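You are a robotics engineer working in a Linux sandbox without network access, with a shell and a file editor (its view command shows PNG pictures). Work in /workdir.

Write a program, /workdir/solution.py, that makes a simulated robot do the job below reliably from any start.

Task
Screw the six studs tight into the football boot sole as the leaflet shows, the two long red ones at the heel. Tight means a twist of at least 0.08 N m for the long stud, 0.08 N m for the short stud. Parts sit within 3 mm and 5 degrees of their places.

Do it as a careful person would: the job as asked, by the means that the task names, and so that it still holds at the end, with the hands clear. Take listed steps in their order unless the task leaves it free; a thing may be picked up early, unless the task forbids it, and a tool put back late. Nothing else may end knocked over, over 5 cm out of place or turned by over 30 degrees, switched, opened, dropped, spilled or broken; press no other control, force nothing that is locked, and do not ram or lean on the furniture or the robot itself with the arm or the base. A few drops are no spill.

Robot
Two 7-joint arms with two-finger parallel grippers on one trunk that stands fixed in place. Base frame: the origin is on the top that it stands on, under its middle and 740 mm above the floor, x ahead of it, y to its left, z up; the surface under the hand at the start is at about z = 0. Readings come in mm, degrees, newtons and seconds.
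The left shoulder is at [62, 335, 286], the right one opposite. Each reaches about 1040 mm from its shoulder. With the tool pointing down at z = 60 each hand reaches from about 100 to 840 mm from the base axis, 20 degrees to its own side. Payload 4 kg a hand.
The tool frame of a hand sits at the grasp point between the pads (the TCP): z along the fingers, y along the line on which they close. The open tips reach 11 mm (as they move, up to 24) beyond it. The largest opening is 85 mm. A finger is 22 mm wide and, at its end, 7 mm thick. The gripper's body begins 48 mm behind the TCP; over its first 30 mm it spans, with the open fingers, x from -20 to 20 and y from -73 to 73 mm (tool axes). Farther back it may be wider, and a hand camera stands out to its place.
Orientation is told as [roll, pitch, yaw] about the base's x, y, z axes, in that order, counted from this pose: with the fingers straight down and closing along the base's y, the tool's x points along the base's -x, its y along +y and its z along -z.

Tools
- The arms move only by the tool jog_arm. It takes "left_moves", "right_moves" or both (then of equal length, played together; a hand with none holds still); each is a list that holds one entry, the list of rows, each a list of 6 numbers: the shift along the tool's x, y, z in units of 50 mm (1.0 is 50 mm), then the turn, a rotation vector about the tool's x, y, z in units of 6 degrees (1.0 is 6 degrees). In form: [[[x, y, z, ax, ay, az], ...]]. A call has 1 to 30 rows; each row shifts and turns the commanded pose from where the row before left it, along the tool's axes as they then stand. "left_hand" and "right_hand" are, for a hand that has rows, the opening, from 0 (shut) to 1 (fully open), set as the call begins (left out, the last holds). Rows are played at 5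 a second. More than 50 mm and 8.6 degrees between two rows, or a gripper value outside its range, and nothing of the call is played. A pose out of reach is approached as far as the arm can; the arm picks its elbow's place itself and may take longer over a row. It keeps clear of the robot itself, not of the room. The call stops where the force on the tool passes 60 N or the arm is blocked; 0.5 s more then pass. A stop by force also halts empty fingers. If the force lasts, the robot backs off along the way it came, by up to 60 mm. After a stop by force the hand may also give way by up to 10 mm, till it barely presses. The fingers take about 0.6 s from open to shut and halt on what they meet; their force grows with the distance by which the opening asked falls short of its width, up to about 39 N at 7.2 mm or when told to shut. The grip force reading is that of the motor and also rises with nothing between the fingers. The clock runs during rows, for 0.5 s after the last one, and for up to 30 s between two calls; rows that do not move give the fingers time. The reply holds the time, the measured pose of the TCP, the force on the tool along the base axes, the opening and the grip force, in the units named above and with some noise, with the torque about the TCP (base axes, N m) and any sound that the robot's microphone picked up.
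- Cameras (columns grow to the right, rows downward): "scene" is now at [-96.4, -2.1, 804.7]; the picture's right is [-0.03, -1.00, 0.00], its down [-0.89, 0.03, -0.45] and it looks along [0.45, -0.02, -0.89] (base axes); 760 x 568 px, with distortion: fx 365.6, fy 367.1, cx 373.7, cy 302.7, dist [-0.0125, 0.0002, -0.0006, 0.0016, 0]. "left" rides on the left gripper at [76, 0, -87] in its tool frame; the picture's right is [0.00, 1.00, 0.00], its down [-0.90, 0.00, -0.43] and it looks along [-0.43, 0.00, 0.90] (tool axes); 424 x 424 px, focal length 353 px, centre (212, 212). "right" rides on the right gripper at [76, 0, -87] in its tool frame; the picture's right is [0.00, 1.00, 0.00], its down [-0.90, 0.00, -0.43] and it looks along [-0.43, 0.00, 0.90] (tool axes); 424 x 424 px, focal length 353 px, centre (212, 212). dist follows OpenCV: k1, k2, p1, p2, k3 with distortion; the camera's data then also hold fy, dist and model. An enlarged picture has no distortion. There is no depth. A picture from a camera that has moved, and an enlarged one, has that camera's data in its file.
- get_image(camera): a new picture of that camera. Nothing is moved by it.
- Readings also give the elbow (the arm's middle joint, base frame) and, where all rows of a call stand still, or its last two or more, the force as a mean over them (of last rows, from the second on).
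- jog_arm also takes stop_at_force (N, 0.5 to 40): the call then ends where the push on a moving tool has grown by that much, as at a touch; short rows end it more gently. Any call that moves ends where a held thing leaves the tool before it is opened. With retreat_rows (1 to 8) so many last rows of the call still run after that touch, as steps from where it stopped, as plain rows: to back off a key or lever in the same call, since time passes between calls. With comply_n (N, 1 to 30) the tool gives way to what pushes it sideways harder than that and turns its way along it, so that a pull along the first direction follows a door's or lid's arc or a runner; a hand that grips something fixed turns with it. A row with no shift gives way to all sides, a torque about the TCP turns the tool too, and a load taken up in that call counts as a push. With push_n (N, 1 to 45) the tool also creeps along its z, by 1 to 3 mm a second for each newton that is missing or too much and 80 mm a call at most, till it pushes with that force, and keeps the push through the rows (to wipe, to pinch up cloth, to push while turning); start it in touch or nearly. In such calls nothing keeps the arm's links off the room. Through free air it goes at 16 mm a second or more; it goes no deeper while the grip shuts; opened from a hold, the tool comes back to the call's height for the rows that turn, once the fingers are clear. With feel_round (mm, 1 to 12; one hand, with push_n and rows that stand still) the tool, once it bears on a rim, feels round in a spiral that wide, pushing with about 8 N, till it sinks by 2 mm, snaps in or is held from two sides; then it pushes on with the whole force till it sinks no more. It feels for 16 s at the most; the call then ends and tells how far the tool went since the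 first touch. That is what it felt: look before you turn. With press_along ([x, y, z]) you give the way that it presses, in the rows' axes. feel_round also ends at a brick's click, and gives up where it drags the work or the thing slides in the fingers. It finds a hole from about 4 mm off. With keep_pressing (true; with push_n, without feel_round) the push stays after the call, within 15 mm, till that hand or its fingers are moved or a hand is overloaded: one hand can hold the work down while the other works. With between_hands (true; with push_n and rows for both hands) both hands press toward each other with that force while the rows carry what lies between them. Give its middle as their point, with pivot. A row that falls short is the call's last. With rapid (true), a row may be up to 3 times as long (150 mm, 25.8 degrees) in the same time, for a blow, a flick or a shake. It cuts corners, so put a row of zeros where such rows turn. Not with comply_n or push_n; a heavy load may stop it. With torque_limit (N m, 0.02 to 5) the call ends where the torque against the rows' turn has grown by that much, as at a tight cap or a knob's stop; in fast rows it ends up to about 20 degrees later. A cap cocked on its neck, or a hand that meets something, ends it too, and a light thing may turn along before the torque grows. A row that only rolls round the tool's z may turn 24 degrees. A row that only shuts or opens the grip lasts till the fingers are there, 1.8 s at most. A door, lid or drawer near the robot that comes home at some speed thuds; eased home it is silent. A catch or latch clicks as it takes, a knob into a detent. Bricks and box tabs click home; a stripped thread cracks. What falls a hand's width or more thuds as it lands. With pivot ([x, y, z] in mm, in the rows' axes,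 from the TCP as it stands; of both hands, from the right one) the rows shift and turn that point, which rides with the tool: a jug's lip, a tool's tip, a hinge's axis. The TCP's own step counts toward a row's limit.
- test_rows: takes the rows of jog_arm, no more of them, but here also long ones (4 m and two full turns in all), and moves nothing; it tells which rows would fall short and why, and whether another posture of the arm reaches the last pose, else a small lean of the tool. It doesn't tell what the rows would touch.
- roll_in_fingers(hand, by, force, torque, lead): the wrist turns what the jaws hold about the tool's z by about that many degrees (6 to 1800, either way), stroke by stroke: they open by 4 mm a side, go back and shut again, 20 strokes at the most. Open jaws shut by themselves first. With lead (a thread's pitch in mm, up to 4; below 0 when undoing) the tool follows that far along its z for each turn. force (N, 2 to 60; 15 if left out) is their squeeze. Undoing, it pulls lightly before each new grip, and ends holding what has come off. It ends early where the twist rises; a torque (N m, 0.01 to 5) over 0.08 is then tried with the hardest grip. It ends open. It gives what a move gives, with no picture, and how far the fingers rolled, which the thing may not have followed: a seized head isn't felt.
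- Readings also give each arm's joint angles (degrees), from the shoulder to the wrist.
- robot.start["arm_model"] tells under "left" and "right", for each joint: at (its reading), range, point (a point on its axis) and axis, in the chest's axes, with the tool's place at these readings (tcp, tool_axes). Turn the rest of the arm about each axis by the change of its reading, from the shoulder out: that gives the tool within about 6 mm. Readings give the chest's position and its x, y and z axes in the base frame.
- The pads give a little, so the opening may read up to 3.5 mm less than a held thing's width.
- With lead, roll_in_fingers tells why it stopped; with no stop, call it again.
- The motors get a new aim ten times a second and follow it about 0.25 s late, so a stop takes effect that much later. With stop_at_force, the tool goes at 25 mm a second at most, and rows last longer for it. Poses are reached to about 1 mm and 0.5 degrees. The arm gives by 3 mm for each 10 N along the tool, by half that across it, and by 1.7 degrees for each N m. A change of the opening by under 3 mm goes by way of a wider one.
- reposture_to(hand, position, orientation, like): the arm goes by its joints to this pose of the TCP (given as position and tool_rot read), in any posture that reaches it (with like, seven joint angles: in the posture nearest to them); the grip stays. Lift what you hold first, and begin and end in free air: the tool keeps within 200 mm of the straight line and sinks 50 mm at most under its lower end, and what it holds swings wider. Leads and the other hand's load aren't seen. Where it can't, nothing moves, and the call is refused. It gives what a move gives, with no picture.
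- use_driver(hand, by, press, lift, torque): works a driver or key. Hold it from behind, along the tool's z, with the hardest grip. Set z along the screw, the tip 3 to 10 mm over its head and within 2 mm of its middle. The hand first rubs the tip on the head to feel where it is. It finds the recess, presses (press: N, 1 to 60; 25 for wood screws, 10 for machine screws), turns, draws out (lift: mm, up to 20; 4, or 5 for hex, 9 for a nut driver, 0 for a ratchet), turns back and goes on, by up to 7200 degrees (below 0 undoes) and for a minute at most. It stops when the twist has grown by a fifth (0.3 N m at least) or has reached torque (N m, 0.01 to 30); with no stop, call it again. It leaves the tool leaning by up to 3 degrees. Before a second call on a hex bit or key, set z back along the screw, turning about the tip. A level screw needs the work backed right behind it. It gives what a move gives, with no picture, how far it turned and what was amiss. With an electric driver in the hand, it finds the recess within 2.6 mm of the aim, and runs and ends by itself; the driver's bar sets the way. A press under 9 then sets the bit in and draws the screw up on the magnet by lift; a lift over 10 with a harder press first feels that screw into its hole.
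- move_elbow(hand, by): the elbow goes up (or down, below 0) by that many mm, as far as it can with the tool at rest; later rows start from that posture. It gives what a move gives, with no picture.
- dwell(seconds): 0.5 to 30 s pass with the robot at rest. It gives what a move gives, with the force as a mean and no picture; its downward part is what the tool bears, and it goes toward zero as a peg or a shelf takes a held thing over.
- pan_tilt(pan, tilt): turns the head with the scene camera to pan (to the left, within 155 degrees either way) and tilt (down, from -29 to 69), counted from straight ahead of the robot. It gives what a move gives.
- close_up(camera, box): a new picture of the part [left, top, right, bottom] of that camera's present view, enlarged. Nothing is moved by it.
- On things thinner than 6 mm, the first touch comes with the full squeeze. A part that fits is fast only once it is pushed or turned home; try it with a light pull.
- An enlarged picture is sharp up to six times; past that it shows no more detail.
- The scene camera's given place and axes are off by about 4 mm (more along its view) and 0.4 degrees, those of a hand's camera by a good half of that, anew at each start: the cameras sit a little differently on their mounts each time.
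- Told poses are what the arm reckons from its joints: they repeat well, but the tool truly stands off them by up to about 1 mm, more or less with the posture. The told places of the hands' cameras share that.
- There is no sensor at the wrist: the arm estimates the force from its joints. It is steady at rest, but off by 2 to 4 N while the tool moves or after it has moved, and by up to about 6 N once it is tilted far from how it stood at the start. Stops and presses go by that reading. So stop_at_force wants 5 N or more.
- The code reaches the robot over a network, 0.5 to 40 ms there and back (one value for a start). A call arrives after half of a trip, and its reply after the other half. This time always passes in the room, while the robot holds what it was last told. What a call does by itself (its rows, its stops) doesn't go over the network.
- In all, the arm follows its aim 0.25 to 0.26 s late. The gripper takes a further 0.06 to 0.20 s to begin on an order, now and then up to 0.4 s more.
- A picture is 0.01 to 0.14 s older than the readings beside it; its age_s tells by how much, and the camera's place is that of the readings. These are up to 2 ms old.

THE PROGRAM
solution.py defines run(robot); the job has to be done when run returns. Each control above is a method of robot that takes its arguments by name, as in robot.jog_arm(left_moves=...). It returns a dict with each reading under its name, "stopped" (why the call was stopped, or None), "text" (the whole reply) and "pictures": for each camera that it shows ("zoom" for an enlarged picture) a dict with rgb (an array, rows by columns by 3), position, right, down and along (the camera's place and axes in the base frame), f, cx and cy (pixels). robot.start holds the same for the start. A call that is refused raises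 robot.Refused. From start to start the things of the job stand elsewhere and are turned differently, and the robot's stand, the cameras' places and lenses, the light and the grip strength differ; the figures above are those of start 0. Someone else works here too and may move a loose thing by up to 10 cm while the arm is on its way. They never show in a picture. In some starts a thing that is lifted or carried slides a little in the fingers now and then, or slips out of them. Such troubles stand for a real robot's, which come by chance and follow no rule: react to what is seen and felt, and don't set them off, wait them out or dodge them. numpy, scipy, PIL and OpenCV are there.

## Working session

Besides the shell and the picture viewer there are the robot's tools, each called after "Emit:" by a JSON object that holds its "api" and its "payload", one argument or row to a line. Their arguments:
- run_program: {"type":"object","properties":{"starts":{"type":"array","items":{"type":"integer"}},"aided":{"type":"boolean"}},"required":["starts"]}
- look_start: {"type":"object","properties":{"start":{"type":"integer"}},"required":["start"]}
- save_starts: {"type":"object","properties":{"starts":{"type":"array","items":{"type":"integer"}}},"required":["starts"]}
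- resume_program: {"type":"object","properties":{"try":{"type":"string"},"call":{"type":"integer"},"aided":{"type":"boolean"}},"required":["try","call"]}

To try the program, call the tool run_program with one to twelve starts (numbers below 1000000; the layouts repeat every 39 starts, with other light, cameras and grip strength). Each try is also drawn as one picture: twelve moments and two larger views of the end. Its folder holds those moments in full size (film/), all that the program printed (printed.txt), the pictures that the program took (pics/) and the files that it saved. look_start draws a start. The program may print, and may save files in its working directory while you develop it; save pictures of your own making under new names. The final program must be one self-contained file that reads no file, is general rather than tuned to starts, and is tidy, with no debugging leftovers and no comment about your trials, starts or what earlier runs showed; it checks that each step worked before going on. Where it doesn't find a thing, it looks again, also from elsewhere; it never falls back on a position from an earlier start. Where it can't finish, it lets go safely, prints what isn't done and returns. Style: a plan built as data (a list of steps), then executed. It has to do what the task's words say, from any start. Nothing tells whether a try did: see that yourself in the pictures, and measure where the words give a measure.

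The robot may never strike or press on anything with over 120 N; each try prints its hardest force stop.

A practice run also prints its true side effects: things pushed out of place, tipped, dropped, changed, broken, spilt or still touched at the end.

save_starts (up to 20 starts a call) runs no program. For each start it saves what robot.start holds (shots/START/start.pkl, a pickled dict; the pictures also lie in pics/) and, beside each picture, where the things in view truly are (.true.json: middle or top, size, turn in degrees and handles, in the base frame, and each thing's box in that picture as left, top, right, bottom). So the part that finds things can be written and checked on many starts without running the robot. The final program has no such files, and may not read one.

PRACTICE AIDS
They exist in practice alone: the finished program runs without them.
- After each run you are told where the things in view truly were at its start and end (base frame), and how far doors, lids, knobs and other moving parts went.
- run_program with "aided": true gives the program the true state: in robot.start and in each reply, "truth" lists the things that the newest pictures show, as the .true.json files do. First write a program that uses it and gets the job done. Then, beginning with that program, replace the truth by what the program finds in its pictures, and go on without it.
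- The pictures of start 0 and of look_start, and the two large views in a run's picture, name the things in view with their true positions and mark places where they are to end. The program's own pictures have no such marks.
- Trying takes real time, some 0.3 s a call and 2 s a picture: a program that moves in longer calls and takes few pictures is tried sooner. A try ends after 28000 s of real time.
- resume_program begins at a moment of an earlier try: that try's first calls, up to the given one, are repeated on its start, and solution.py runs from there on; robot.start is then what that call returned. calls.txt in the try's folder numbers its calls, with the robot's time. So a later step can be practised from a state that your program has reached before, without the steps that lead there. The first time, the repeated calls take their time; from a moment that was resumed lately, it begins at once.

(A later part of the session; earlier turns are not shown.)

```bash
cd /workdir && sed -n 20,80p src/f_plan.py; cat src/g_find.py src/h_body.py
```

```text
                for y in ys]
    return mirrored(knuckles + [(0, 30, -90, 20), (-44, 12, -92, 13), (-44, 12, -114, 13), (79, 0, -101, 25),
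                                (50, 0, -115, 20), (65, 0, -151, 20), (65, 30, -151, 20), (0, 0, -112, 40),
                                (0, 0, -145, 44), (0, 0, -190, 47), (0, 0, -240, 52), (0, 0, -305, 58)])


PAD_POINTS, BODY_BALLS = pad_points(), body_balls()
FLATS, CORNERS, RIM = range(3)


def way_up(tools):
    """How far the hand has to rise before it may travel."""
    body = (carry(tools, BODY_BALLS[:, :3])[..., 2] - BODY_BALLS[:, 3]).min(-1)
    return TRAVEL_HEIGHT + 15 - np.minimum(body, carry(tools, PAD_POINTS)[..., 2].min(-1))


def pad_depth(grasps, points):
    """How far inside the pads' outline points of a stud lie."""
    local = carry(inverse(grasps), points)
    return np.minimum(PAD_HALF_WIDTH - np.abs(local[..., 0]), fingertip(2 * FLAT_RADIUS) - local[..., 2])


def hex_grasps(top, radius, slant):
    """Grasps that close along y on the hexagon and keep off the flange, with their costs."""
    rotation, tip = FINGERS_DOWN @ turn(1, slant), fingertip(2 * FLAT_RADIUS)
    chord = np.sqrt(FLANGE_RADIUS ** 2 - radius ** 2)
    flange = [(x * share, 0, z) for x in np.linspace(-chord, chord, 9) for share, z in ((1, 1.4), (0.6, FLANGE_TOP))]
    face = list(itertools.product((-1.5, 0, 1.5), [0], np.linspace(FLANGE_TOP, top, 18)))
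    for aside in np.arange(-15, 15.1, 1.5):
        ends = np.array([(aside, 0, z) for z in np.arange(28, -8, -0.25)])
        grasps = frame(ends - tip * rotation[:, 2], rotation)
        clear = np.minimum.accumulate(-pad_depth(grasps, flange).max(1))
        for wanted in (1.2, 3.0, 4.8):
            grasp = grasps[max(np.sum(clear >= wanted) - 1, 0)]
            hold = (top - FLANGE_TOP) * np.mean(pad_depth(grasp, face) > 0)
            overhang = max(0.0, -carry(grasp, PAD_POINTS)[:, 2].min())
            if hold >= 2.9 and overhang < 4.5:
                yield grasp, 6 / hold + 0.15 * overhang + 0.02 * abs(aside) + 0.5 * (radius > FLAT_RADIUS)


def rim_grasps(slant):
    """Grasps on the flange's rim; they serve only to lay a stud down anew."""
    rotation, tip = FINGERS_DOWN @ turn(1, slant), fingertip(2 * FLAT_RADIUS)
    for aside, depth in itertools.product((-7, 0, 7), (3, 6)):
        yield frame(0.6 * UP - rotation @ [aside, 0, tip - depth], rotation), 2 + 3 / depth + 0.03 * abs(aside)


def grasp_table(top):
    """The tool's poses in the stud's frame, their costs and their families, which differ in the approach."""
    rows = []
    for slant in [*range(-170, -100, 10), *range(-100, 100, 5), *range(100, 181, 10)]:
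        choices = [(FLATS, range(0, 360, 60), hex_grasps(top, FLAT_RADIUS, slant)),
                   (CORNERS, range(30, 360, 60), hex_grasps(top, CORNER_RADIUS, slant)),
                   (RIM, range(0, 360, 30), rim_grasps(slant))]
        for way, azimuths, grasps in choices:
            rows += [(frame(rotation=turn(2, azimuth)) @ grasp, cost, (way, slant, azimuth))
                     for grasp, cost in grasps for azimuth in azimuths]
    return [np.array(column) for column in zip(*rows)]


GRASPS = {kind: grasp_table(top) for kind, top in HEX_TOP.items()}
# ---------------------------------------------------------------- finding things in pictures

FLAT_SLACK = (10, 10, 0.01, 0.01, 0.01, 3)


def find_table(view):
    return view.search(TABLE_SHAPE, flat_poses(np.arange(520, 960, 10), np.arange(380, 900, 10)), 10, FLAT_SLACK)


def find_leaflet(view, corner):
    poses = flat_poses(corner[0] - np.arange(120, 440, 12), corner[1] - np.arange(190, 1000, 14), np.arange(-21, 22, 3))
    return view.search(LEAFLET_SHAPE, poses, 14, FLAT_SLACK)


def balanced(view):
    """The picture's three colours, with the cast taken out."""
    rgb = cv2.GaussianBlur(view.rgb, (0, 0), 1.0).astype(np.float32) + 4
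    ratios = (rgb / rgb[..., 1:2]).reshape(-1, 3)[::7]
    greyish = ratios[np.abs(ratios - 1).max(1) < 0.16]
    return np.moveaxis(rgb / (np.median(greyish, axis=0) if len(greyish) > 500 else 1), -1, 0)


def colour_masks(view):
    r, g, b = balanced(view)
    return {"red": (r > 1.9 * g) & (r > 1.7 * b) & (g < 1.35 * b), "teal": (g > 1.25 * r) & (b > 1.15 * r),
            "tan": (r > 1.1 * g) & (r < 1.8 * g) & (g > 1.18 * b)}


def patches(view, mask, height, least, most):
    """The middle pixels of a mask's patches whose size, at that height, is in the range (mm²); largest first."""
    _, _, stats, middles = cv2.connectedComponentsWithStats(mask.astype(np.uint8))
    sized = [(area / view.scale(view.hit(middle, height * UP)) ** 2, middle)
             for area, middle in zip(stats[1:, cv2.CC_STAT_AREA], middles[1:]) if area > 8]
    return [middle for area, middle in sorted(sized, key=lambda entry: -entry[0]) if least < area < most]


def find_anchored(view, shape, pixels, anchors, height):
    """Fit a level shape, given that one of its anchors shows at one of the pixels."""
    spins = turn(2, np.arange(0, 360, 3))
    poses = [frame(view.hit(pixel, height * UP) - spins @ [*anchor, height], spins)
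             for pixel in pixels for anchor in anchors]
    if not poses:
        return 0.0, None
    score, pose = view.search(shape, np.concatenate(poses), 7, FLAT_SLACK)
    return score * min(1.0, 2 * view.shows(carry(pose, shape.edges[:, :3])).mean()), pose


def on_table(view, room, pixels, height):
    """Those of the pixels that look on the table, not on the furniture."""
    places = np.reshape([view.hit(pixel, height * UP) for pixel in pixels], (-1, 3))
    free = ~hidden(places, view.eye, [box.solid() for box in room.screens()]) & (room.inside_table(places) > 10)
    return [pixel for pixel, keep in zip(pixels, free) if keep]


def find_sole(view, room):
    masks = colour_masks(view)
    pixels = on_table(view, room, patches(view, masks["teal"] | masks["red"], SOCKET_HEIGHT, 110, 520), SOCKET_HEIGHT)
    return find_anchored(view, SOLE_SHAPE, pixels[:12], SOCKETS.values(), SOCKET_HEIGHT)


def is_socket(view, room, socket, blockers):
    """Whether the sole round the place of a socket looks like that socket's part of it, and no other's."""
    place = room.socket(socket)
    reaches = view.scale(place) * np.array([4, 3, 2, 1.5, 1])
    scores = {name: view.refine(SOLE_SHAPE, shifted(room.sole, place - room.socket(name)), (1, 1, 1, 0.01, 0.01, 2),
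                                reaches, blockers)[0] for name in SOCKETS}
    return scores[socket] >= 0.8 * max(scores.values())


def find_boards(view, room):
    """Scores and poses of the boards in a picture."""
    pixels = on_table(view, room, patches(view, colour_masks(view)["tan"], HOLDER_HEIGHT, 1000, 2800), HOLDER_HEIGHT)
    boards = []
    for pixel in pixels:
        if all(distance(view.hit(pixel, HOLDER_HEIGHT * UP), pose[:3, 3]) > 90 for _, pose in boards):
            score, pose = find_anchored(view, BOARD_SHAPE, [pixel], HOLDERS, HOLDER_HEIGHT)
            if score > 0.35:
                boards.append((score, pose))
    return boards


def sole_mask(view, room, grow):
    """Where the sole shows, grown by that many mm."""
    mask = np.zeros(view.rgb.shape[:2], np.uint8)
    if room.sole is None:
        return mask > 0
    for height in (SOLE_HEIGHT, SOLE_HEIGHT - 8)[:1 + (grow > 0)]:
        corners = view.project(carry(room.sole, [(x, y, height) for x, y in SOLE_OUTLINE]))
        cv2.fillPoly(mask, [corners.clip(-5000, 5000).astype(np.int32)], 1)
    size = int(2 * abs(grow) * min(view.scale(room.sole[:3, 3]), 3)) | 1
    return (cv2.dilate if grow > 0 else cv2.erode)(mask, np.ones((size, size), np.uint8)) > 0


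def find_spots(view, room, blockers):
    """Rough places of what look like loose studs: red patches, and grey ones that stand out from their ground."""
    scale = view.scale(view.hit(view.size / 2, 10 * UP))
    colours = balanced(view)
    light, grey = colours.mean(0), np.ptp(colours, axis=0) < 0.2 * colours.max(0)
    ground = cv2.medianBlur(light.clip(0, 255).astype(np.uint8), int(50 * scale) | 1)
    red = colour_masks(view)["red"]
    on_sole = sole_mask(view, room, -3) & (light < 0.72 * ground) & (colours[1] < 1.03 * colours[0])
    silver = grey & np.where(sole_mask(view, room, 3), on_sole, light > 1.2 * ground)
    silver &= cv2.dilate(red.astype(np.uint8), np.ones((int(6 * scale) | 1,) * 2, np.uint8)) == 0
    joiner = cv2.getStructuringElement(cv2.MORPH_ELLIPSE, (int(7 * scale) | 1,) * 2)
    thinner = cv2.getStructuringElement(cv2.MORPH_ELLIPSE, (int(4 * scale) | 1,) * 2)
    spots = []
    for kind, mask in (("long", red), ("short", silver)):
        joined = cv2.morphologyEx(mask.astype(np.uint8), cv2.MORPH_CLOSE, joiner)
        lumps = cv2.morphologyEx(joined, cv2.MORPH_OPEN, thinner)
        for pixel in on_table(view, room, patches(view, lumps, 15, 35, 900), 15):
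            ray = np.array([view.hit(pixel, z * UP) for z in range(70, 9, -1)])
            middle = ray[np.argmax(ray[:, 2] - room.height(ray) < 10.5)]
            taken = any(distance(middle[:2], room.socket(name)[:2]) < 17 for name in room.seated)
            if not taken and not hidden(middle[None], view.eye, blockers)[0]:
                spots.append(Stud(kind, frame(middle - UP * (HEX_TOP[kind] / 2 - 1))))
    return spots


def resting_turns():
    """Ways in which a loose stud may rest: upright, upside down, lying or leaning."""
    ways = [(0, 360, 10), (180, 360, 10), (100, 15, 30), (48, 20, 20), (24, 30, 20), (74, 30, 30), (126, 30, 30)]
    return np.array([turn(2, yaw) @ turn(1, tilt) @ turn(2, spin) for tilt, yaw_step, spin_step in ways
                     for yaw in range(0, 360, yaw_step) for spin in range(0, 60, spin_step)])


def slid_to_height(pose, eye, point, height):
    """Slide a pose along the line of sight until its point is at the height."""
    return shifted(pose, (point - eye) * (height - point[2]) / (point - eye)[2])


def measure_loose(view, room, spot, blockers):
    """Fit a stud at a spot, and set it down on what it most likely rests on."""
    shape, turns = STUD_SHAPES[spot.kind], resting_turns()
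    guesses = frame(spot.middle - turns[:, :, 2] * (HEX_TOP[spot.kind] / 2 - 1), turns)
    score, pose = view.locate(shape, guesses, 9, (3, 3, 3, 10, 10, 10), blockers, tries=14)
    tilt = angle_between(pose[:3, 2], UP)
    if tilt < 5 or tilt > 175:
        pose = swung(pose, Stud(spot.kind, pose).middle, onto(pose[:3, 2], UP * np.sign(pose[2, 2])))
    ends = [(0, 0, -THREAD_LENGTH), (0, 0, HEX_TOP[spot.kind] + DOME_HEIGHT)]
    points = carry(pose, np.vstack([shape.edges[:, :3], ends]))
    lowest = points[points[:, 2].argmin()]
    level = room.height(lowest[None])[0]
    if level == HOLDER_HEIGHT and tilt < 5 and any(distance(lowest[:2], h[:2, 3]) < 5 for h in room.holders()):
        level -= THREAD_LENGTH
    if abs(lowest[2] - level) < 6:
        pose = slid_to_height(pose, view.eye, lowest, level)
    return score, Stud(spot.kind, pose, True)


# ---------------------------------------------------------------- the robot's controls

class Body:
    """Moves and pictures in terms of poses."""

    def __init__(self, robot):
        self.robot, self.readings = robot, robot.start
        self.arms = {hand: Arm(robot.start["arm_model"][hand], np.array(robot.start["chest position"]))
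                     for hand in HANDS}
        self.pictures = robot.start["pictures"]
        self.camera_places = {hand: CAMERA_PLACE for hand in HANDS}

    def order(self, control, **arguments):
        try:
            reply = getattr(self.robot, control)(**arguments)
        except self.robot.Refused as refusal:
            raise Refusal(f"{control} was refused: {refusal}")
        if "left_position" in reply:
            self.readings = reply
        return reply

    def tool(self, hand):
        rotation = Rotation.from_euler("xyz", self.readings[hand + "_tool_rot"], degrees=True).as_matrix()
        return frame(self.readings[hand + "_position"], rotation @ FINGERS_DOWN)

    def joints(self, hand):
        return np.array(self.readings[hand + "_joint angles"])

    def opening(self, hand):
        return self.readings[hand + "_grip_width"]

    def swing_to(self, hand, joints):
        tool = self.arms[hand].chain(joints)[1]
        with warnings.catch_warnings():
            warnings.simplefilter("ignore")
            angles = Rotation.from_matrix(tool[:3, :3] @ FINGERS_DOWN).as_euler("xyz", degrees=True)
        reply = self.order("reposture_to", hand=hand, position=tool[:3, 3].tolist(), orientation=angles.tolist(),
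                           like=joints.tolist())
        if reply["stopped"] or distance(self.tool(hand)[:3, 3], tool[:3, 3]) > 15:
            raise Trouble(f"the {hand} arm did not arrive: {reply['stopped']}")

    def jog(self, hand, *poses, step=15.0, guard=None):
        """Move the tool through poses, in steps of at most that many mm, and let it settle."""
        rows, at = [], self.tool(hand)
        for pose in poses:
            change = inverse(at) @ pose
            spin = Rotation.from_matrix(change[:3, :3]).as_rotvec(degrees=True)
            count = int(max(distance(change[:3, 3], 0) / step, distance(spin, 0) / 8)) + 1
            for i in range(count):
                done = Rotation.from_rotvec(spin * i / count, degrees=True).as_matrix()
                rows.append([*(change[:3, 3] @ done / count / 50), *(spin / count / 6)])
            at = pose
        rows = np.array(rows + [[0.0] * 6] * 2).tolist()
        limits = {"stop_at_force": guard} if guard else {}
        for first in range(0, len(rows), 30):
            reply = self.order("jog_arm", **{hand + "_moves": [rows[first:first + 30]]}, **limits)
            if reply["stopped"]:
                raise Trouble(f"the {hand} hand was stopped: {reply['stopped']}")
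        if distance(self.tool(hand)[:3, 3], at[:3, 3]) > 5 or np.sum(self.tool(hand)[:3, :3] * at[:3, :3]) < 2.995:
            raise Trouble(f"the {hand} hand fell short")

    def set_opening(self, hand, opening):
        self.order("jog_arm", **{hand + "_moves": [[[0.0] * 6] * 4], hand + "_hand": opening / FULL_OPENING})
        return self.opening(hand)

    def enlarge(self, name, camera, point, half):
        """An enlarged picture of a point's surroundings, or of the whole view if no point is given."""
        box = [0, 0, *camera.size]
        if point is not None:
            reach = np.minimum(max(half * camera.scale(point) / camera.size[1], 1 / 12), 0.5) * camera.size
            middle = np.clip(camera.project(point), reach, camera.size - reach)
            box = [*(middle - reach), *(middle + reach)]
        return self.order("close_up", camera=name, box=[int(value) for value in box])["pictures"]["zoom"]

    def camera(self, name, eye, axes):
        lens = self.pictures[name]
        return Camera(eye, axes, lens["f"], (lens["cx"], lens["cy"]), lens["rgb"].shape[1::-1])

    def hand_camera(self, hand):
        tool = self.tool(hand)
        return self.camera(hand, carry(tool, [self.camera_places[hand]])[0], CAMERA_AXES @ tool[:3, :3].T)

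    def look(self, hand, point=None, half=24.0):
        camera = self.hand_camera(hand)
        return View(self.enlarge(hand, camera, point, half), camera.eye)

    def look_from_head(self, point=None, half=290.0):
        lens = self.pictures["scene"]
        camera = self.camera("scene", lens["position"], [lens[name] for name in ("right", "down", "along")])
        picture = self.enlarge("scene", camera, point, half)
        return View(picture, picture["position"])

    def turn_head(self, pan, tilt):
        self.order("pan_tilt", pan=pan, tilt=tilt)
        self.pictures = {**self.pictures, **self.order("get_image", camera="scene")["pictures"]}

    def finger_solids(self, hand):
        return hand_solids(self.tool(hand), self.opening(hand))

    def calibrate(self, hand):
        """Find where the hand's camera really sits from how the open pads show in its picture."""
        tool = self.tool(hand)
        view = self.look(hand, carry(tool, [(0, 0, 0)])[0], 56)
        guesses = [shifted(tool, depth * view.axes[2]) for depth in range(-10, 11, 2)]
        score, seen = view.locate(PADS_SHAPE, guesses, 8, (3, 3, 3, 0.01, 0.01, 0.01), normal=view.axes[2])
        if score > 0.6:
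            self.camera_places[hand] = self.camera_places[hand] - (inverse(tool) @ seen)[:3, 3]
        return score > 0.6
```

```bash
cd /workdir && cat src/i_job.py
```

```text
# ---------------------------------------------------------------- the job

@dataclass
class Load:
    """A stud in a hand, with its pose in the tool's frame."""
    hand: str
    kind: str
    pose: np.ndarray


class Job:
    def __init__(self, robot):
        self.body, self.room = Body(robot), Room()
        self.planner = Planner(self.body.arms, self.room, self.body.joints)
        self.load, self.stroke = None, None
        self.calibrated, self.tight, self.explored = set(), set(), []

    # Moving about.

    def holds(self, hand):
        return self.load is not None and self.load.hand == hand

    def free_hands(self):
        return [self.load.hand] if self.load else HANDS

    def check_grip(self):
        if self.load and self.body.opening(self.load.hand) < 3:
            self.load = None
            raise Trouble("the stud slipped out of the fingers")

    def rise(self, hand, way):
        if way > 4:
            self.body.jog(hand, shifted(self.body.tool(hand), way * UP))

    def travel(self, hand, joints):
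        """Go up to the travel height and on to a posture, by another way if the arm refuses one."""
        self.rise(hand, way_up(self.body.tool(hand)))
        for roundabout in range(5):
            try:
                for leg in self.planner.route(hand, joints, self.holds(hand), roundabout):
                    self.body.swing_to(hand, leg)
                    self.check_grip()
                return
            except Refusal:
                continue
        raise Trouble(f"the {hand} arm refuses every way")

    def park(self, hand):
        if not is_parked(self.body.joints(hand)):
            self.travel(hand, PARKED)

    def start(self, stroke):
        if not np.isfinite(stroke.cost):
            raise Trouble("no hand can get there")
        self.stroke = stroke
        self.park(HANDS[stroke.hand == "left"])
        self.travel(stroke.hand, stroke.joints)

    def hover(self, stroke):
        self.start(stroke)
        self.body.jog(stroke.hand, shifted(stroke.tool, HOVER * UP), guard=12)

    def lower(self, hand, tool):
        """Line up above a pose, then come down on it."""
        above = shifted(tool, UP * (self.body.tool(hand) - tool)[2, 3])
        self.body.jog(hand, above, shifted(tool, 8 * UP), guard=12)
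        self.body.jog(hand, tool, step=4, guard=12)

    # Looking.

    def learn_room(self):
        for tilt in (66, 60, 69):
            self.body.turn_head(0, tilt)
            view = self.body.look_from_head()
            table_score, table = find_table(view)
            leaflet_score, leaflet = find_leaflet(view, table[:3, 3])
            if min(table_score, leaflet_score) > 0.3:
                self.room.corner, self.room.leaflet = table[:3, 3], leaflet
                return
        raise Trouble("the table and the leaflet do not show")

    def calibrate(self, hand):
        """Calibrate a hand's camera; if the pads do not stand out, try against other backgrounds."""
        if self.body.opening(hand) < FULL_OPENING - 2:
            self.body.set_opening(hand, FULL_OPENING)
        for roll in (0, 60, -60, None):
            if self.body.calibrate(hand):
                self.calibrated.add(hand)
                return
            if roll is not None:
                self.travel(hand, PARKED + roll * np.eye(7)[6])
                self.body.order("dwell", seconds=0.5)
        raise Trouble(f"the {hand} camera does not show the fingers")

    def arm_solids(self):
        return [box.solid() for hand in HANDS for box in self.planner.arm_boxes(hand, self.body.joints(hand))]

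    def support_solids(self):
        return [box.solid() for box in self.room.supports()[1:]]

    def survey(self):
        """Look over the whole table from the head, and with a hand's camera for what is then still missing."""
        room, blockers = self.room, self.arm_solids()
        self.learn_room()
        views = [self.body.look_from_head(np.array([260, room.corner[1] - across, 0])) for across in (280, 600, 920)]
        score, sole = max((find_sole(view, room) for view in views), key=lambda fit: fit[0])
        room.sole = sole if score > 0.4 else None
        room.boards = [board for board in room.boards if hidden(board[None, :3, 3], views[0].eye, blockers)[0]]
        room.studs = [stud for stud in room.studs if hidden(stud.middle[None], views[0].eye, blockers)[0]]
        self.explored = []
        for view in views:
            self.note_boards(view)
        while (room.sole is None or len(room.boards) < 2) and self.explore(everywhere=room.sole is None):
            pass
        if room.sole is None:
            raise Trouble("the sole does not show")
        for view in views:
            self.note_spots(view, blockers)
        while self.studs_missing() and self.explore(everywhere=False):
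            pass

    def studs_missing(self):
        kinds = [stud.kind for stud in self.room.studs + [self.load] if stud] + list(self.room.seated.values())
        return kinds.count("long") < 2 or kinds.count("short") < 4

    def note_boards(self, view):
        for _, pose in find_boards(view, self.room):
            self.room.boards = [old for old in self.room.boards if distance(old[:3, 3], pose[:3, 3]) > 150] + [pose]

    def note_spots(self, view, blockers):
        for spot in find_spots(view, self.room, blockers):
            if all(distance(spot.middle, stud.middle) > (16 if stud.measured else 24) for stud in self.room.studs):
                self.room.studs.append(spot)

    def explore(self, everywhere):
        """Inspect one more part of the table, first those that the head cannot see. False if none is left."""
        room, eye = self.room, self.body.pictures["scene"]["position"]
        blockers = [box.solid() for box in room.screens()[2:] + room.sole_boxes()] + self.arm_solids()
        places = flat_poses(np.arange(-30, room.corner[0] - 40, 50), room.corner[1] - np.arange(50, 1170, 50))[:, :3, 3]
        places = places[gaps(places + 30 * UP, room.screens() + self.planner.columns(), 20) > 15]
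        worth = np.where(hidden(places + 10 * UP, eye, blockers) & (places[:, 0] > 50), 1.0, 0.05 * everywhere)
        for seen in self.explored:
            worth *= distance(places, seen) > 120
        if not worth.any():
            return False
        place = places[np.argmax((distance(places[:, None], places) < 110) @ worth * (worth > 0))]
        self.explored.append(place)
        stroke = cheapest(self.planner.viewpoint(hand, place, 340) for hand in self.free_hands())
        if np.isfinite(stroke.cost):
            self.inspect(stroke)
        return True

    def inspect(self, stroke):
        """Look down from a viewpoint with a hand's camera, and note what shows there."""
        room = self.room
        self.start(stroke)
        self.body.order("dwell", seconds=0.5)
        view = self.body.look(stroke.hand)
        self.note_boards(view)
        score, sole = find_sole(view, room)
        if score > 0.45:
            room.sole = sole
        if room.sole is None:
            return
        blockers = self.body.finger_solids(stroke.hand) + [box.solid() for box in self.planner.columns()]
        screens = blockers + [box.solid() for box in room.sole_boxes()]
        room.studs = [stud for stud in room.studs
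                      if not view.shows(stud.middle, 25) or hidden(stud.middle[None], view.eye, screens)[0]]
        self.note_spots(view, blockers)

    def examine(self, spot):
        """Go to a spot and measure the studs round it. Returns those of its kind, nearest first."""
        room = self.room
        stroke = cheapest(self.planner.viewpoint(hand, spot.middle, 250) for hand in HANDS)
        room.studs.remove(spot)
        self.inspect(stroke)
        if all(distance(spot.middle, other.middle) > 22 for other in room.studs):
            room.studs.append(spot)
        found, blockers = [], self.body.finger_solids(stroke.hand) + self.support_solids()
        for near in [other for other in room.studs if distance(other.middle, spot.middle) < 55]:
            room.studs.remove(near)
            score, stud = measure_loose(self.body.look(stroke.hand, near.middle, 26), room, near, blockers)
            if score > 0.42 and all(distance(stud.middle, other.middle) > 10 for other in room.studs):
                socket = room.socket_under(stud.pose)
                if socket:
                    room.seated[socket] = stud.kind
                else:
                    room.studs.append(stud)
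                    found.append(stud)
        if not found:
            self.planner.failed.append(stroke)
        return sorted((stud for stud in found if stud.kind == spot.kind), key=lambda s: distance(s.middle, spot.middle))

    def find_stud(self, kind):
        """A loose stud of that kind, freshly measured; None if one turns out to stand in a socket."""
        surveyed, seated = False, len(self.room.seated)
        for _ in range(60):
            spots = [stud for stud in self.room.studs if stud.kind == kind]
            if spots:
                found = self.examine(spots[0])
                if len(self.room.seated) > seated:
                    return None
                if found:
                    return found[0]
            elif not surveyed:
                self.take_stock()
                surveyed = True
            elif not self.explore(everywhere=True):
                break
        raise Trouble(f"no loose {kind} stud is to be found")

    def measure(self, hand, kind, guesses, reach, blockers=(), normal=UP):
        """The pose of a stud near the guesses, or None."""
        view = self.body.look(hand, Stud(kind, guesses[0]).middle)
        score, pose = view.locate(STUD_SHAPES[kind], guesses, reach, (3, 3, 3, 10, 10, 10),
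                                  self.body.finger_solids(hand) + list(blockers), normal)
        return pose if score > 0.42 else None

    def measure_load(self):
        """See how the stud now sits between the fingers. True if it has not slid since the last look."""
        self.check_grip()
        load, tool = self.load, self.body.tool(self.load.hand)
        stud, sight = Stud(load.kind, tool @ load.pose), self.body.hand_camera(load.hand).axes[2]
        for slants, reach in (((0, -15, 15, -30, 30), 6), (range(0, 360, 15), 14)):
            turns = Rotation.from_rotvec(np.outer(slants, tool[:3, 1]), degrees=True).as_matrix()
            guesses = [swung(stud.pose, stud.middle, slant) @ frame(rotation=turn(2, spin))
                       for slant in turns for spin in range(0, 60, 15)]
            pose = self.measure(load.hand, load.kind, guesses, reach, normal=sight)
            if pose is not None:
                load.pose = inverse(tool) @ pose
                return distance(pose[:3, 3], stud.pose[:3, 3]) < 2 and angle_between(pose[:3, 2], stud.pose[:3, 2]) < 4
        raise Trouble("the stud does not show between the fingers")

    def measure_socket(self, hand, socket):
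        """Look at an empty socket past the held stud, and correct the sole's place by it."""
        expected, tool = self.room.socket(socket), self.body.tool(hand)
        blockers = [placed(tool @ self.load.pose, solid) for solid in STUD_SHAPES[self.load.kind].solids]
        blockers += self.body.finger_solids(hand)
        view = self.body.look(hand, expected, 28)
        score, pose = view.locate(SOCKET_SHAPE, [frame(expected)], 16, (3, 3, 3, 0.01, 0.01, 0.01), blockers)
        if score < 0.55 or abs(pose[2, 3] - SOCKET_HEIGHT) > 6:
            raise Trouble(f"the socket '{socket}' is not where it was")
        place = slid_to_height(pose, view.eye, pose[:3, 3], (pose[2, 3] + SOCKET_HEIGHT) / 2)[:3, 3]
        self.room.sole = shifted(self.room.sole, (place - expected) * [1, 1, 0])
        if not is_socket(self.body.look(hand), self.room, socket, blockers):
            raise Trouble(f"another socket lies where '{socket}' was")
        return place

    def measure_seated(self, hand, socket):
        """The pose of the stud that stands in a socket, or None."""
        place = self.room.socket(socket)
        pose = self.measure(hand, self.room.seated[socket], frame(place + 2.5 * UP, turn(2, np.arange(0, 60, 10))), 12)
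        if pose is None or angle_between(pose[:3, 2], UP) > 8 or not -4 < pose[2, 3] - place[2] < 8:
            return None
        self.room.sole = shifted(self.room.sole, (pose[:3, 3] - place) * [1, 1, 0])
        return frame(pose[:3, 3], onto(pose[:3, 2], UP) @ pose[:3, :3])

    # Handling.

    def pick(self, stud, stroke):
        hand = stroke.hand
        self.hover(stroke)
        pose = self.measure(hand, stud.kind, [stud.pose], 6, self.support_solids())
        if pose is None or angle_between(pose[:3, 2], stud.pose[:3, 2]) > 10:
            raise Trouble("the stud is not where it was")
        seen = Stud(stud.kind, pose).middle
        pose = slid_to_height(pose, self.body.hand_camera(hand).eye, seen, (seen[2] + stud.middle[2]) / 2)
        self.lower(hand, shifted(stroke.tool, Stud(stud.kind, pose).middle - stud.middle))
        width = self.body.set_opening(hand, 0)
        if not 11 < width < 21:
            raise Trouble(f"the fingers shut to {width} mm, not on a stud")
        self.room.studs.remove(stud)
        self.load = Load(hand, stud.kind, inverse(self.body.tool(hand)) @ pose)
        self.rise(hand, HOVER + 15)
        self.measure_load()

    def let_go(self, hand):
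        self.load = None
        self.body.set_opening(hand, WORK_OPENING)
        self.rise(hand, HOVER)

    def hover_loaded(self, plan):
        """Carry the stud to the hover of the stroke that plan() gives, planning anew if it slides on the way."""
        for _ in range(4):
            stroke = plan()
            self.hover(stroke)
            if self.measure_load():
                return stroke.goal
        raise Trouble("the stud keeps sliding in the fingers")

    def tool_for(self, goal):
        """The tool's pose that brings the held stud to the goal's place and axis with the least turn."""
        stud = self.body.tool(self.load.hand) @ self.load.pose
        return frame(goal[:3, 3], onto(stud[:3, 2], goal[:3, 2]) @ stud[:3, :3]) @ inverse(self.load.pose)

    def put_down(self, rests):
        load = self.load
        goal = self.hover_loaded(lambda: self.planner.laying(load.hand, load.pose, rests))
        self.lower(load.hand, self.tool_for(goal))
        self.room.studs.insert(0, Stud(load.kind, goal))
        self.let_go(load.hand)

    def set_in(self, socket):
        """Set the held stud on a socket and turn it until its thread holds it."""
        load, hand = self.load, self.load.hand
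        self.hover_loaded(lambda: self.planner.seating(hand, load.pose, socket))
        goal = frame(self.measure_socket(hand, socket) + (THREAD_LENGTH - 0.7) * UP)
        self.lower(hand, shifted(self.tool_for(goal), 4 * UP))
        if not self.measure_load():
            raise Trouble("the stud slid in the fingers")
        tool = self.tool_for(goal)
        self.body.jog(hand, shifted(tool, 2 * UP), shifted(tool, -UP), step=2, guard=20)
        self.room.seated[socket] = load.kind
        turning = [swung(shifted(tool, -UP), goal[:3, 3], turn(2, -angle)) for angle in np.linspace(0, CATCH_TURN, 7)]
        try:
            self.body.jog(hand, *turning, shifted(turning[-1], 0.7 * UP), step=2, guard=25)
        finally:
            self.let_go(hand)
        if self.measure_seated(hand, socket) is None:
            raise Trouble(f"the stud does not show in the socket '{socket}'")

    def roll(self, stroke):
        """Turn a seated stud, stroke by stroke, until the torque is reached and the stud gives no more."""
        hand, pivot = stroke.hand, stroke.goal[:3, 3]
        angle, total = 0.0, 0.0
        for _ in range(int(FULL_TURN / stroke.swing) + 8):
            reply = self.body.order("roll_in_fingers", hand=hand, by=stroke.swing - angle, torque=TORQUE,
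                                    lead=THREAD_PITCH)
            if reply["stopped"] and "twist" not in reply["stopped"]:
                raise Trouble(f"the {hand} hand was stopped: {reply['stopped']}")
            if reply["stopped"] and reply["fingers rolled"] < 10:
                return
            total += reply["fingers rolled"]
            reached = (heading(stroke.tool[:3, 0]) - heading(self.body.tool(hand)[:3, 0]) + 90) % 360 - 90
            angle = (reached + 10) % 60 - 10
            sunk = min(total / 360 * THREAD_PITCH, max(pivot[2] - SOCKET_HEIGHT, 0) + 0.5)
            self.body.jog(hand, *[swung(shifted(stroke.tool, -sunk * UP), pivot, turn(2, -back))
                                  for back in ((reached + angle) / 2, angle)])
            if np.abs(self.body.joints(hand) - stroke.joints)[[0, 2]].max() > 35:
                raise Trouble(f"the {hand} elbow has wandered")
        raise Trouble("the stud turns without coming tight")

    def take_stock(self):
        """Bring the arms out of the head's view, keeping hold of a held stud, and survey the table."""
        if self.load and self.body.opening(self.load.hand) < 3:
            self.load = None
        for hand in HANDS:
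            if not self.holds(hand):
                self.body.set_opening(hand, WORK_OPENING)
                self.park(hand)
        if self.load:
            places = self.body.arms[self.load.hand].foot * [0, 1, 0] + np.outer((250, 320, 390), [1, 0, 0])
            self.start(cheapest(self.planner.viewpoint(self.load.hand, place, 270) for place in places))
        self.survey()

    def recover(self):
        if self.stroke:
            self.planner.failed.append(self.stroke)
            self.stroke = None
        if len(self.calibrated) == len(HANDS):
            self.take_stock()

    # The steps of the plan, and how to tell that they are done.

    def prepare(self):
        self.learn_room()
        for hand in HANDS:
            if hand not in self.calibrated:
                self.calibrate(hand)
        self.take_stock()

    def is_prepared(self):
        return self.room.sole is not None

    def seat(self, kind, pair, _):
        """Bring a stud into an empty socket of the pair, or at least to where it can be grasped better."""
        planner, sockets = self.planner, self.room.sockets(pair, filled=False)
        if self.load is None:
            stud = self.find_stud(kind)
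            if stud is None:
                return
            ways = [planner.direct(stud, sockets)]
            if ways[0][0] > 2 * AWKWARD:
                ways.append(planner.relayed(stud, planner.rests(kind, sockets, stud)))
            self.pick(stud, min(ways, key=lambda way: way[0])[1])
        hand, held = self.load.hand, self.load.pose
        cost, socket = min((planner.seating(hand, held, name).cost, name) for name in sockets)
        if cost > AWKWARD:
            rests = planner.rests(kind, sockets, None)
            if planner.laying(hand, held, rests).cost < cost:
                return self.put_down(rests)
        self.set_in(socket)

    def is_seated(self, _, pair, count):
        return len(self.room.sockets(pair, filled=True)) >= count

    def tighten(self, _, pair, __):
        """Screw a seated stud of the pair down until it is tight."""
        socket = next(name for name in self.room.sockets(pair, filled=True) if name not in self.tight)
        for _ in range(2):
            expected = frame(self.room.socket(socket) + (THREAD_LENGTH - 1) * UP)
            stroke = cheapest(self.planner.rolling(hand, expected, socket) for hand in HANDS)
            self.hover(stroke)
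            stud = self.measure_seated(stroke.hand, socket)
            if stud is not None:
                break
            self.recover()
        else:
            del self.room.seated[socket]
            raise Trouble(f"no stud stands in the socket '{socket}'")
        stroke = self.planner.rolling(stroke.hand, stud, socket)
        self.hover(stroke)
        self.lower(stroke.hand, stroke.tool)
        self.roll(stroke)
        self.let_go(stroke.hand)
        stud = self.measure_seated(stroke.hand, socket)
        if stud is None or stud[2, 3] > SOCKET_HEIGHT + 2.5:
            raise Trouble(f"the stud in the socket '{socket}' is not down on its flange")
        self.tight.add(socket)

    def is_tight(self, _, pair, count):
        return sum(name in self.tight for name in self.room.sockets(pair, filled=True)) >= count

    def clear_hands(self):
        """Put down what is still held, and park both arms."""
        if self.load:
            self.put_down([(pose, 0.0) for pose in self.planner.rest_poses(self.load.kind, None)])
        for hand in HANDS:
            self.body.set_opening(hand, WORK_OPENING)
            self.park(hand)

    def are_hands_clear(self):
        return self.load is None and all(is_parked(self.body.joints(hand)) for hand in HANDS)


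# ---------------------------------------------------------------- the plan

@dataclass(eq=False)
class Step:
    text: str
    action: callable
    is_done: callable
    arguments: tuple = ()


def stud_steps(kind, pair, count):
    name = f"{('first', 'second')[count - 1]} {pair} stud"
    return [Step(f"set in the {name}", Job.seat, Job.is_seated, (kind, pair, count)),
            Step(f"tighten the {name}", Job.tighten, Job.is_tight, (kind, pair, count))]


PLAN = [
    Step("find the sole and the studs", Job.prepare, Job.is_prepared),
    *stud_steps("long", "heel", 1), *stud_steps("long", "heel", 2),
    *stud_steps("short", "middle", 1), *stud_steps("short", "middle", 2),
    *stud_steps("short", "toe", 1), *stud_steps("short", "toe", 2),
    Step("clear the hands", Job.clear_hands, Job.are_hands_clear),
]


def execute(job, plan):
    """Work at the first step that is not done, until all are done or one has used up its tries."""
    tries, troubled = Counter(), False
    while step := next((step for step in plan if not step.is_done(job, *step.arguments)), None):
        tries[step] += 1
        if tries[step] > TRIES:
            return
        try:
            if troubled:
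                job.recover()
            troubled = False
            step.action(job, *step.arguments)
        except Trouble as trouble:
            print(f"While trying to {step.text}: {trouble}.")
            troubled = True


def run(robot):
    job = Job(robot)
    execute(job, PLAN)
    if job.room.corner is not None:
        execute(job, PLAN[-1:])
    undone = [step.text for step in PLAN if not step.is_done(job, *step.arguments)]
    print("Not done: " + "; ".join(undone) + "." if undone else "All six studs are tight.")
```

```bash
cd /workdir && cat dev/trace.py dev/seatonly.py dev/sum.sh dev/show.py dev/lib.py dev/world.py dev/ed.py; ls runs | tail -15; ls runs/015_start1
```

```text
# ---- development tracing
import pickle, time, sys, traceback, resource
np.set_printoptions(precision=2,suppress=True,linewidth=200)
LOG=open('log.txt','w'); VIEWS=[0]; JOB=[None]
def log(*a):
    t=JOB[0].body.readings['t'] if JOB[0] else 0
    print(f'{t:7.1f}',*a,file=LOG,flush=True)
def pz(p): return 'None' if p is None else f"{p[:3,3].round(2)} tilt {angle_between(p[:3,2],UP):.1f} az {heading(p[:3,2]):.0f} x {heading(p[:3,0]):.1f}"
def wrap(cls,name,after):
    old=getattr(cls,name) if cls else globals()[name]
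    def new(*a,**k):
        t0=time.process_time(); r=old(*a,**k); after(r,time.process_time()-t0,*a,**k); return r
    if cls: setattr(cls,name,new)
    else: globals()[name]=new
def enter(name):
    old=getattr(Job,name)
    def new(self,*a,**k):
        JOB[0]=self; log('>>',name,*[x for x in a if isinstance(x,str)]); return old(self,*a,**k)
    setattr(Job,name,new)
for n in 'prepare survey seat tighten recover pick put_down set_in inspect clear_hands'.split(): enter(n)
def _order(r,dt,self,control,**k):
    if 'truth' in r and r['truth']: self.truth=r['truth']
    if control in('close_up','get_image','pan_tilt','dwell'): return
    h=k.get('hand') or ('left' if 'left_moves' in k else 'right'); T=self.tool(h)
    extra=[l for l in r["text"].split("\n") if "joints allow" not in l and not l.startswith(('left_','right_','chest','head','t:')) and l.strip()]
    if control=='roll_in_fingers' or len(k.get(h+'_moves',[[]])[0])>16: extra.append(f'q {self.joints(h).round()}')
    if control=='reposture_to': extra.append(f"dq {np.abs(self.joints(h)-k['like']).max():.0f} q {self.joints(h).round()}")
    log('  ',control[:4],h[0],T[:3,3],'tilt',angle_between(T[:3,2],-UP).round(1),'F',r[h+'_wrist_force'],'w',r[h+'_grip_width'],r['stopped'] or '',*extra)
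wrap(Body,'order',_order)
def _view(r,dt,self,picture,eye):
    VIEWS[0]+=1; self.n=VIEWS[0]; j=JOB[0]
    pic=dict(picture); pic['rgb']=cv2.imencode('.png',picture['rgb'])[1]
    with open('views.pkl','ab') as f: pickle.dump(dict(n=self.n,pic=pic,eye=eye,room={k:([(s.kind,s.pose,s.measured) for s in v] if k=='studs' else v) for k,v in vars(j.room).items()},readings={k:v for k,v in j.body.readings.items() if k not in('pictures','truth','arm_model')},truth=getattr(j.body,'truth',None)),f)
wrap(View,'__init__',_view)
def _locate(r,dt,self,shape,guesses,*a,**k):
    name=[n for n,s in dict(STUD_SHAPES,socket=SOCKET_SHAPE,pads=PADS_SHAPE).items() if s is shape][0]
    log('   view',self.n,name,f'{r[0]:.2f}',pz(r[1]),'d',r[1][:3,3]-guesses[0][:3,3] if len(guesses)<50 else '',f'{dt:.1f}s')
    with open('fits.pkl','ab') as f: pickle.dump((self.n,name,r[0],r[1],np.array(guesses[0]),a,k),f)
wrap(View,'locate',_locate)
wrap(None,'find_spots',lambda r,dt,v,*a:log('   view',v.n,'spots',[(s.kind,*s.middle.round().astype(int).tolist()) for s in r]))
wrap(None,'find_boards',lambda r,dt,v,*a:r and log('   view',v.n,'boards',[(round(s,2),p[:2,3],heading(p[:3,0]).round(1)) for s,p in r]))
wrap(None,'find_sole',lambda r,dt,v,*a:r[0]>.2 and log('   view',v.n,'sole',round(r[0],2),r[1][:2,3],heading(r[1][:3,0]).round(1)))
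wrap(None,'measure_loose',lambda r,dt,v,*a:log('   loose',pz(r[1].pose)))
wrap(Body,'calibrate',lambda r,dt,s,h:log('   camera',h,s.camera_places[h]-CAMERA_PLACE))
wrap(Job,'measure_load',lambda r,dt,s:log('   load',s.load.pose[:3,3],'slant',np.degrees(np.arctan2(s.load.pose[0,2],-s.load.pose[2,2])).round(1),'side',np.degrees(s.load.pose[1,2]).round(1)))
def _pick(old):
    def new(self,stud,stroke):
        if stroke.hand:
            G=inverse(stroke.tool)@stud.pose; log('   planned',stroke.hand,round(stroke.cost,1),G[:3,3],'slant',np.degrees(np.arctan2(G[0,2],-G[2,2])).round(1),'spin',(heading(inverse(G)[:3,1])%60).round())
        return old(self,stud,stroke)
    return new
Job.pick=_pick(Job.pick)
def _direct(r,dt,self,stud,sockets,but=None):
    if stud in self.room.studs: log('   direct',round(r[0],1),f'{dt:.1f}s')
wrap(Planner,'direct',_direct)
wrap(Planner,'rests',lambda r,dt,*a:log('   rests',[tuple(p[:2,3].round().astype(int).tolist()) for p,c in r[::9]],np.round([c for p,c in r],1),f'{dt:.1f}s'))
wrap(Planner,'relayed',lambda r,dt,*a:log('   relayed',round(r[0],1),f'{dt:.1f}s'))
wrap(Planner,'route',lambda r,dt,*a:dt>2 and log('   route',len(r),f'{dt:.1f}s'))
def _sw(old):
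    def new(self,hand,joints):
        try: return old(self,hand,joints)
        except Refusal: log('   REFUSED',hand,self.joints(hand).round(),joints.round()); raise
    return new
Body.swing_to=_sw(Body.swing_to)
def _iss(r,dt,view,room,socket,blockers):
    place=room.socket(socket); reaches=view.scale(place)*np.array([4,3,2,1.5,1])
    log('   view',view.n,'is_socket',r,socket,np.array([view.refine(SOLE_SHAPE,shifted(room.sole,place-room.socket(n)),(1,1,1,.01,.01,2),reaches,blockers)[0] for n in SOCKETS]))
wrap(None,'is_socket',_iss)
def _st(old):
    def new(self,stroke):
        if stroke.hand: log('   stroke',stroke.hand,round(stroke.cost,1),'swing',stroke.swing)
        return old(self,stroke)
    return new
Job.start=_st(Job.start)
for _s in PLAN: _s.action=getattr(Job,_s.action.__name__)
_Trouble=Trouble.__init__
def _tr(self,*a): log('!!',*a); Exception.__init__(self,*a)
Trouble.__init__=_tr
_run=run
def run(robot):
    try: _run(robot)
    except BaseException: log(traceback.format_exc()); raise
    finally: print('end',JOB[0].body.readings['t'],sorted(JOB[0].tight),resource.getrusage(0).ru_maxrss//1000,'MB',round(time.process_time()),'cpu')

PLAN[:]=[s for s in PLAN if not s.text.startswith('tighten')]
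#!/bin/bash
# usage: sum.sh run  -> troubles and ends
for d in /workdir/runs/$1_start*; do echo "== ${d##*_} $(tail -1 $d/printed.txt) | seat $(grep -c '>> set_in' $d/log.txt) pick $(grep -c '>> pick' $d/log.txt) put $(grep -c '>> put_down' $d/log.txt) insp $(grep -c '>> inspect' $d/log.txt)"; grep -E '!!|REFUSED|Error|heard' $d/log.txt | sed -E 's/tilt.*heard/heard/' | cut -c1-${2:-130} | head -${3:-8}; done
exec(open('/workdir/dev/lib.py').read())
# usage: show.py cols size run:n,n,n ...
cols,size=int(sys.argv[1]),int(sys.argv[2]); ims=[]
for a in sys.argv[3:]:
    d,ns=a.split(':'); V,F=load_run(d)
    for n in ns.split(','):
        raw=n.endswith('r'); n=int(n.rstrip('r'))
        v=mkview(V[n]); fs=[f for f in F if f[0]==n]
        items=[(shape_of(f[1]),f[3],f[5][2] if len(f[5])>2 else ()) for f in fs if not raw]
        im=overlay(v,items,size/v.rgb.shape[1],f'{d[4:]} {n} '+' '.join(f'{f[2]:.2f}' for f in fs))
        o=np.zeros((size,size,3),np.uint8); o[:im.shape[0]]=im[:size]; ims.append(o)
sheet(ims,cols)
import pickle, glob, json, time, sys, os
for _f in sorted(glob.glob('/workdir/src/*.py')): exec(compile(open(_f).read(),_f,'exec'))
np.set_printoptions(precision=2,suppress=True,linewidth=170)
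def tool_of(l,h): return frame(l[h+'_position'],Rotation.from_euler('xyz',l[h+'_tool_rot'],degrees=True).as_matrix()@FINGERS_DOWN)
def overlay(v,items,sc=1,text=''):
    im=(255*(v.rgb[...,::-1]/255.)**.7).astype(np.uint8); im=cv2.resize(im,None,fx=sc,fy=sc,interpolation=cv2.INTER_AREA if sc<1 else cv2.INTER_CUBIC)
    for shape,pose,*b in items:
        for u in (v.project(carry(pose,shape.seen(pose,v.eye,*b)[:,:3]))+.5)*sc-.5: cv2.circle(im,(int(u[0]*16),int(u[1]*16)),12,(0,255,0),-1,cv2.LINE_AA,4)
    cv2.putText(im,text,(3,14),0,.45,(0,255,255)); return im
def sheet(ims,cols,name='/workdir/pics/m.png'):
    ims=list(ims)+[ims[0]*0]*(-len(ims)%cols); cv2.imwrite(name,np.vstack([np.hstack(ims[i:i+cols]) for i in range(0,len(ims),cols)]))
def start_view(s):
    d=pickle.load(open(f'/workdir/shots/{s}/start.pkl','rb')); p=dict(d['pictures']['scene'])
    K=np.array([[p['f'],0,p['cx']-.5],[0,p.get('fy',p['f']),p['cy']-.5],[0,0,1]]); N=K.copy(); N[1,1]=N[0,0]
    p['rgb']=cv2.undistort(p['rgb'],K,np.array(p.get('dist',[0]*5),float),None,N)
    return View(p,p['position']), json.load(open(f'/workdir/shots/{s}/pics/000_scene.true.json'))['things']
def stream(path):
    out=[]
    with open(path,'rb') as f:
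        while True:
            try: out.append(pickle.load(f))
            except EOFError: return out
def load_run(d):
    V={v['n']:v for v in stream(f'/workdir/runs/{d}/views.pkl')}
    try: F=stream(f'/workdir/runs/{d}/fits.pkl')
    except FileNotFoundError: F=[]
    return V,F
def mkview(v):
    p=dict(v['pic']); p['rgb']=cv2.imdecode(p['rgb'],1); return View(p,v['eye'])
def shape_of(name): return dict(STUD_SHAPES,socket=SOCKET_SHAPE,pads=PADS_SHAPE)[name]
exec(open('/workdir/dev/lib.py').read())
def truth_things(s):
    T=json.load(open(f'/workdir/shots/{s}/pics/000_scene.true.json'))['things']
    for h in HANDS:
        for t in json.load(open(f'/workdir/shots/{s}/pics/000_{h}.true.json'))['things']:
            if not any(t['name']==u['name'] and t['centre']==u['centre'] for u in T): T.append(t)
    return T
def truth_stud(t,rng):
    kind=t['name'].split()[0]; R=turn(2,rng.uniform(0,360))@turn(1,t['tilt'])@turn(2,90) if t['tilt'] else turn(2,t['yaw'])
    P=frame(t['centre'],R)@frame([0,0,-(HEX_TOP[kind]+3-5.5)/2])
    pts=carry(P,np.vstack([STUD_SHAPES[kind].edges[:,:3],[[0,0,-5.5],[0,0,HEX_TOP[kind]+3]]])); z=pts[:,2].min(); lv=np.array([0,9,15.5]); P[2,3]+=lv[np.abs(lv-z).argmin()]-z
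    return Stud(kind,P,True)
def truth_world(s):
    v,_=start_view(s); T=truth_things(s); rng=np.random.default_rng(s); room=Room()
    room.corner=v.search(TABLE_SHAPE,flat_poses(np.arange(560,900,10),np.arange(400,860,10)),10,[10,10,.1,.1,.1,1])[1][:3,3]; X,Y,_=room.corner
    room.leaflet=v.search(LEAFLET_SHAPE,flat_poses(np.arange(X-400,X-120,12),np.arange(Y-1000,Y-190,14),np.arange(-15,16,3)),14,[10,10,.1,.1,.1,3])[1]
    for t in T:
        if t['name']=='boot sole': room.sole=frame([*t['centre'][:2],0],turn(2,t['yaw']))
        if 'board' in t['name']: room.boards.append(frame([*t['centre'][:2],0],turn(2,t['yaw']+90)))
        if t['name'].endswith('stud'): room.studs.append(truth_stud(t,rng))
    d=pickle.load(open(f'/workdir/shots/{s}/start.pkl','rb'))
    arms={h:Arm(d['arm_model'][h],np.array(d['chest position'])) for h in HANDS}; J={h:PARKED for h in HANDS}
    return room,Planner(arms,room,lambda h:J[h]),J,d
def sub(p,old,new,count=1):
    p='/workdir/'+p; s=open(p).read(); assert old in s,(p,old); open(p,'w').write(s.replace(old,new,count))
def between(p,a,b,new):
    p='/workdir/'+p; s=open(p).read(); i=s.index(a); j=s.index(b,i) if b else len(s); open(p,'w').write(s[:i]+new+s[j:])
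014_start35
014_start5
014_start8
015_start1
015_start11
015_start12
015_start15
015_start2
015_start23
015_start24
015_start26
015_start33
015_start37
015_start6
015_start7
calls.txt
film
film.png
fits.pkl
log.txt
pics
printed.txt
solution.py
views.pkl
```

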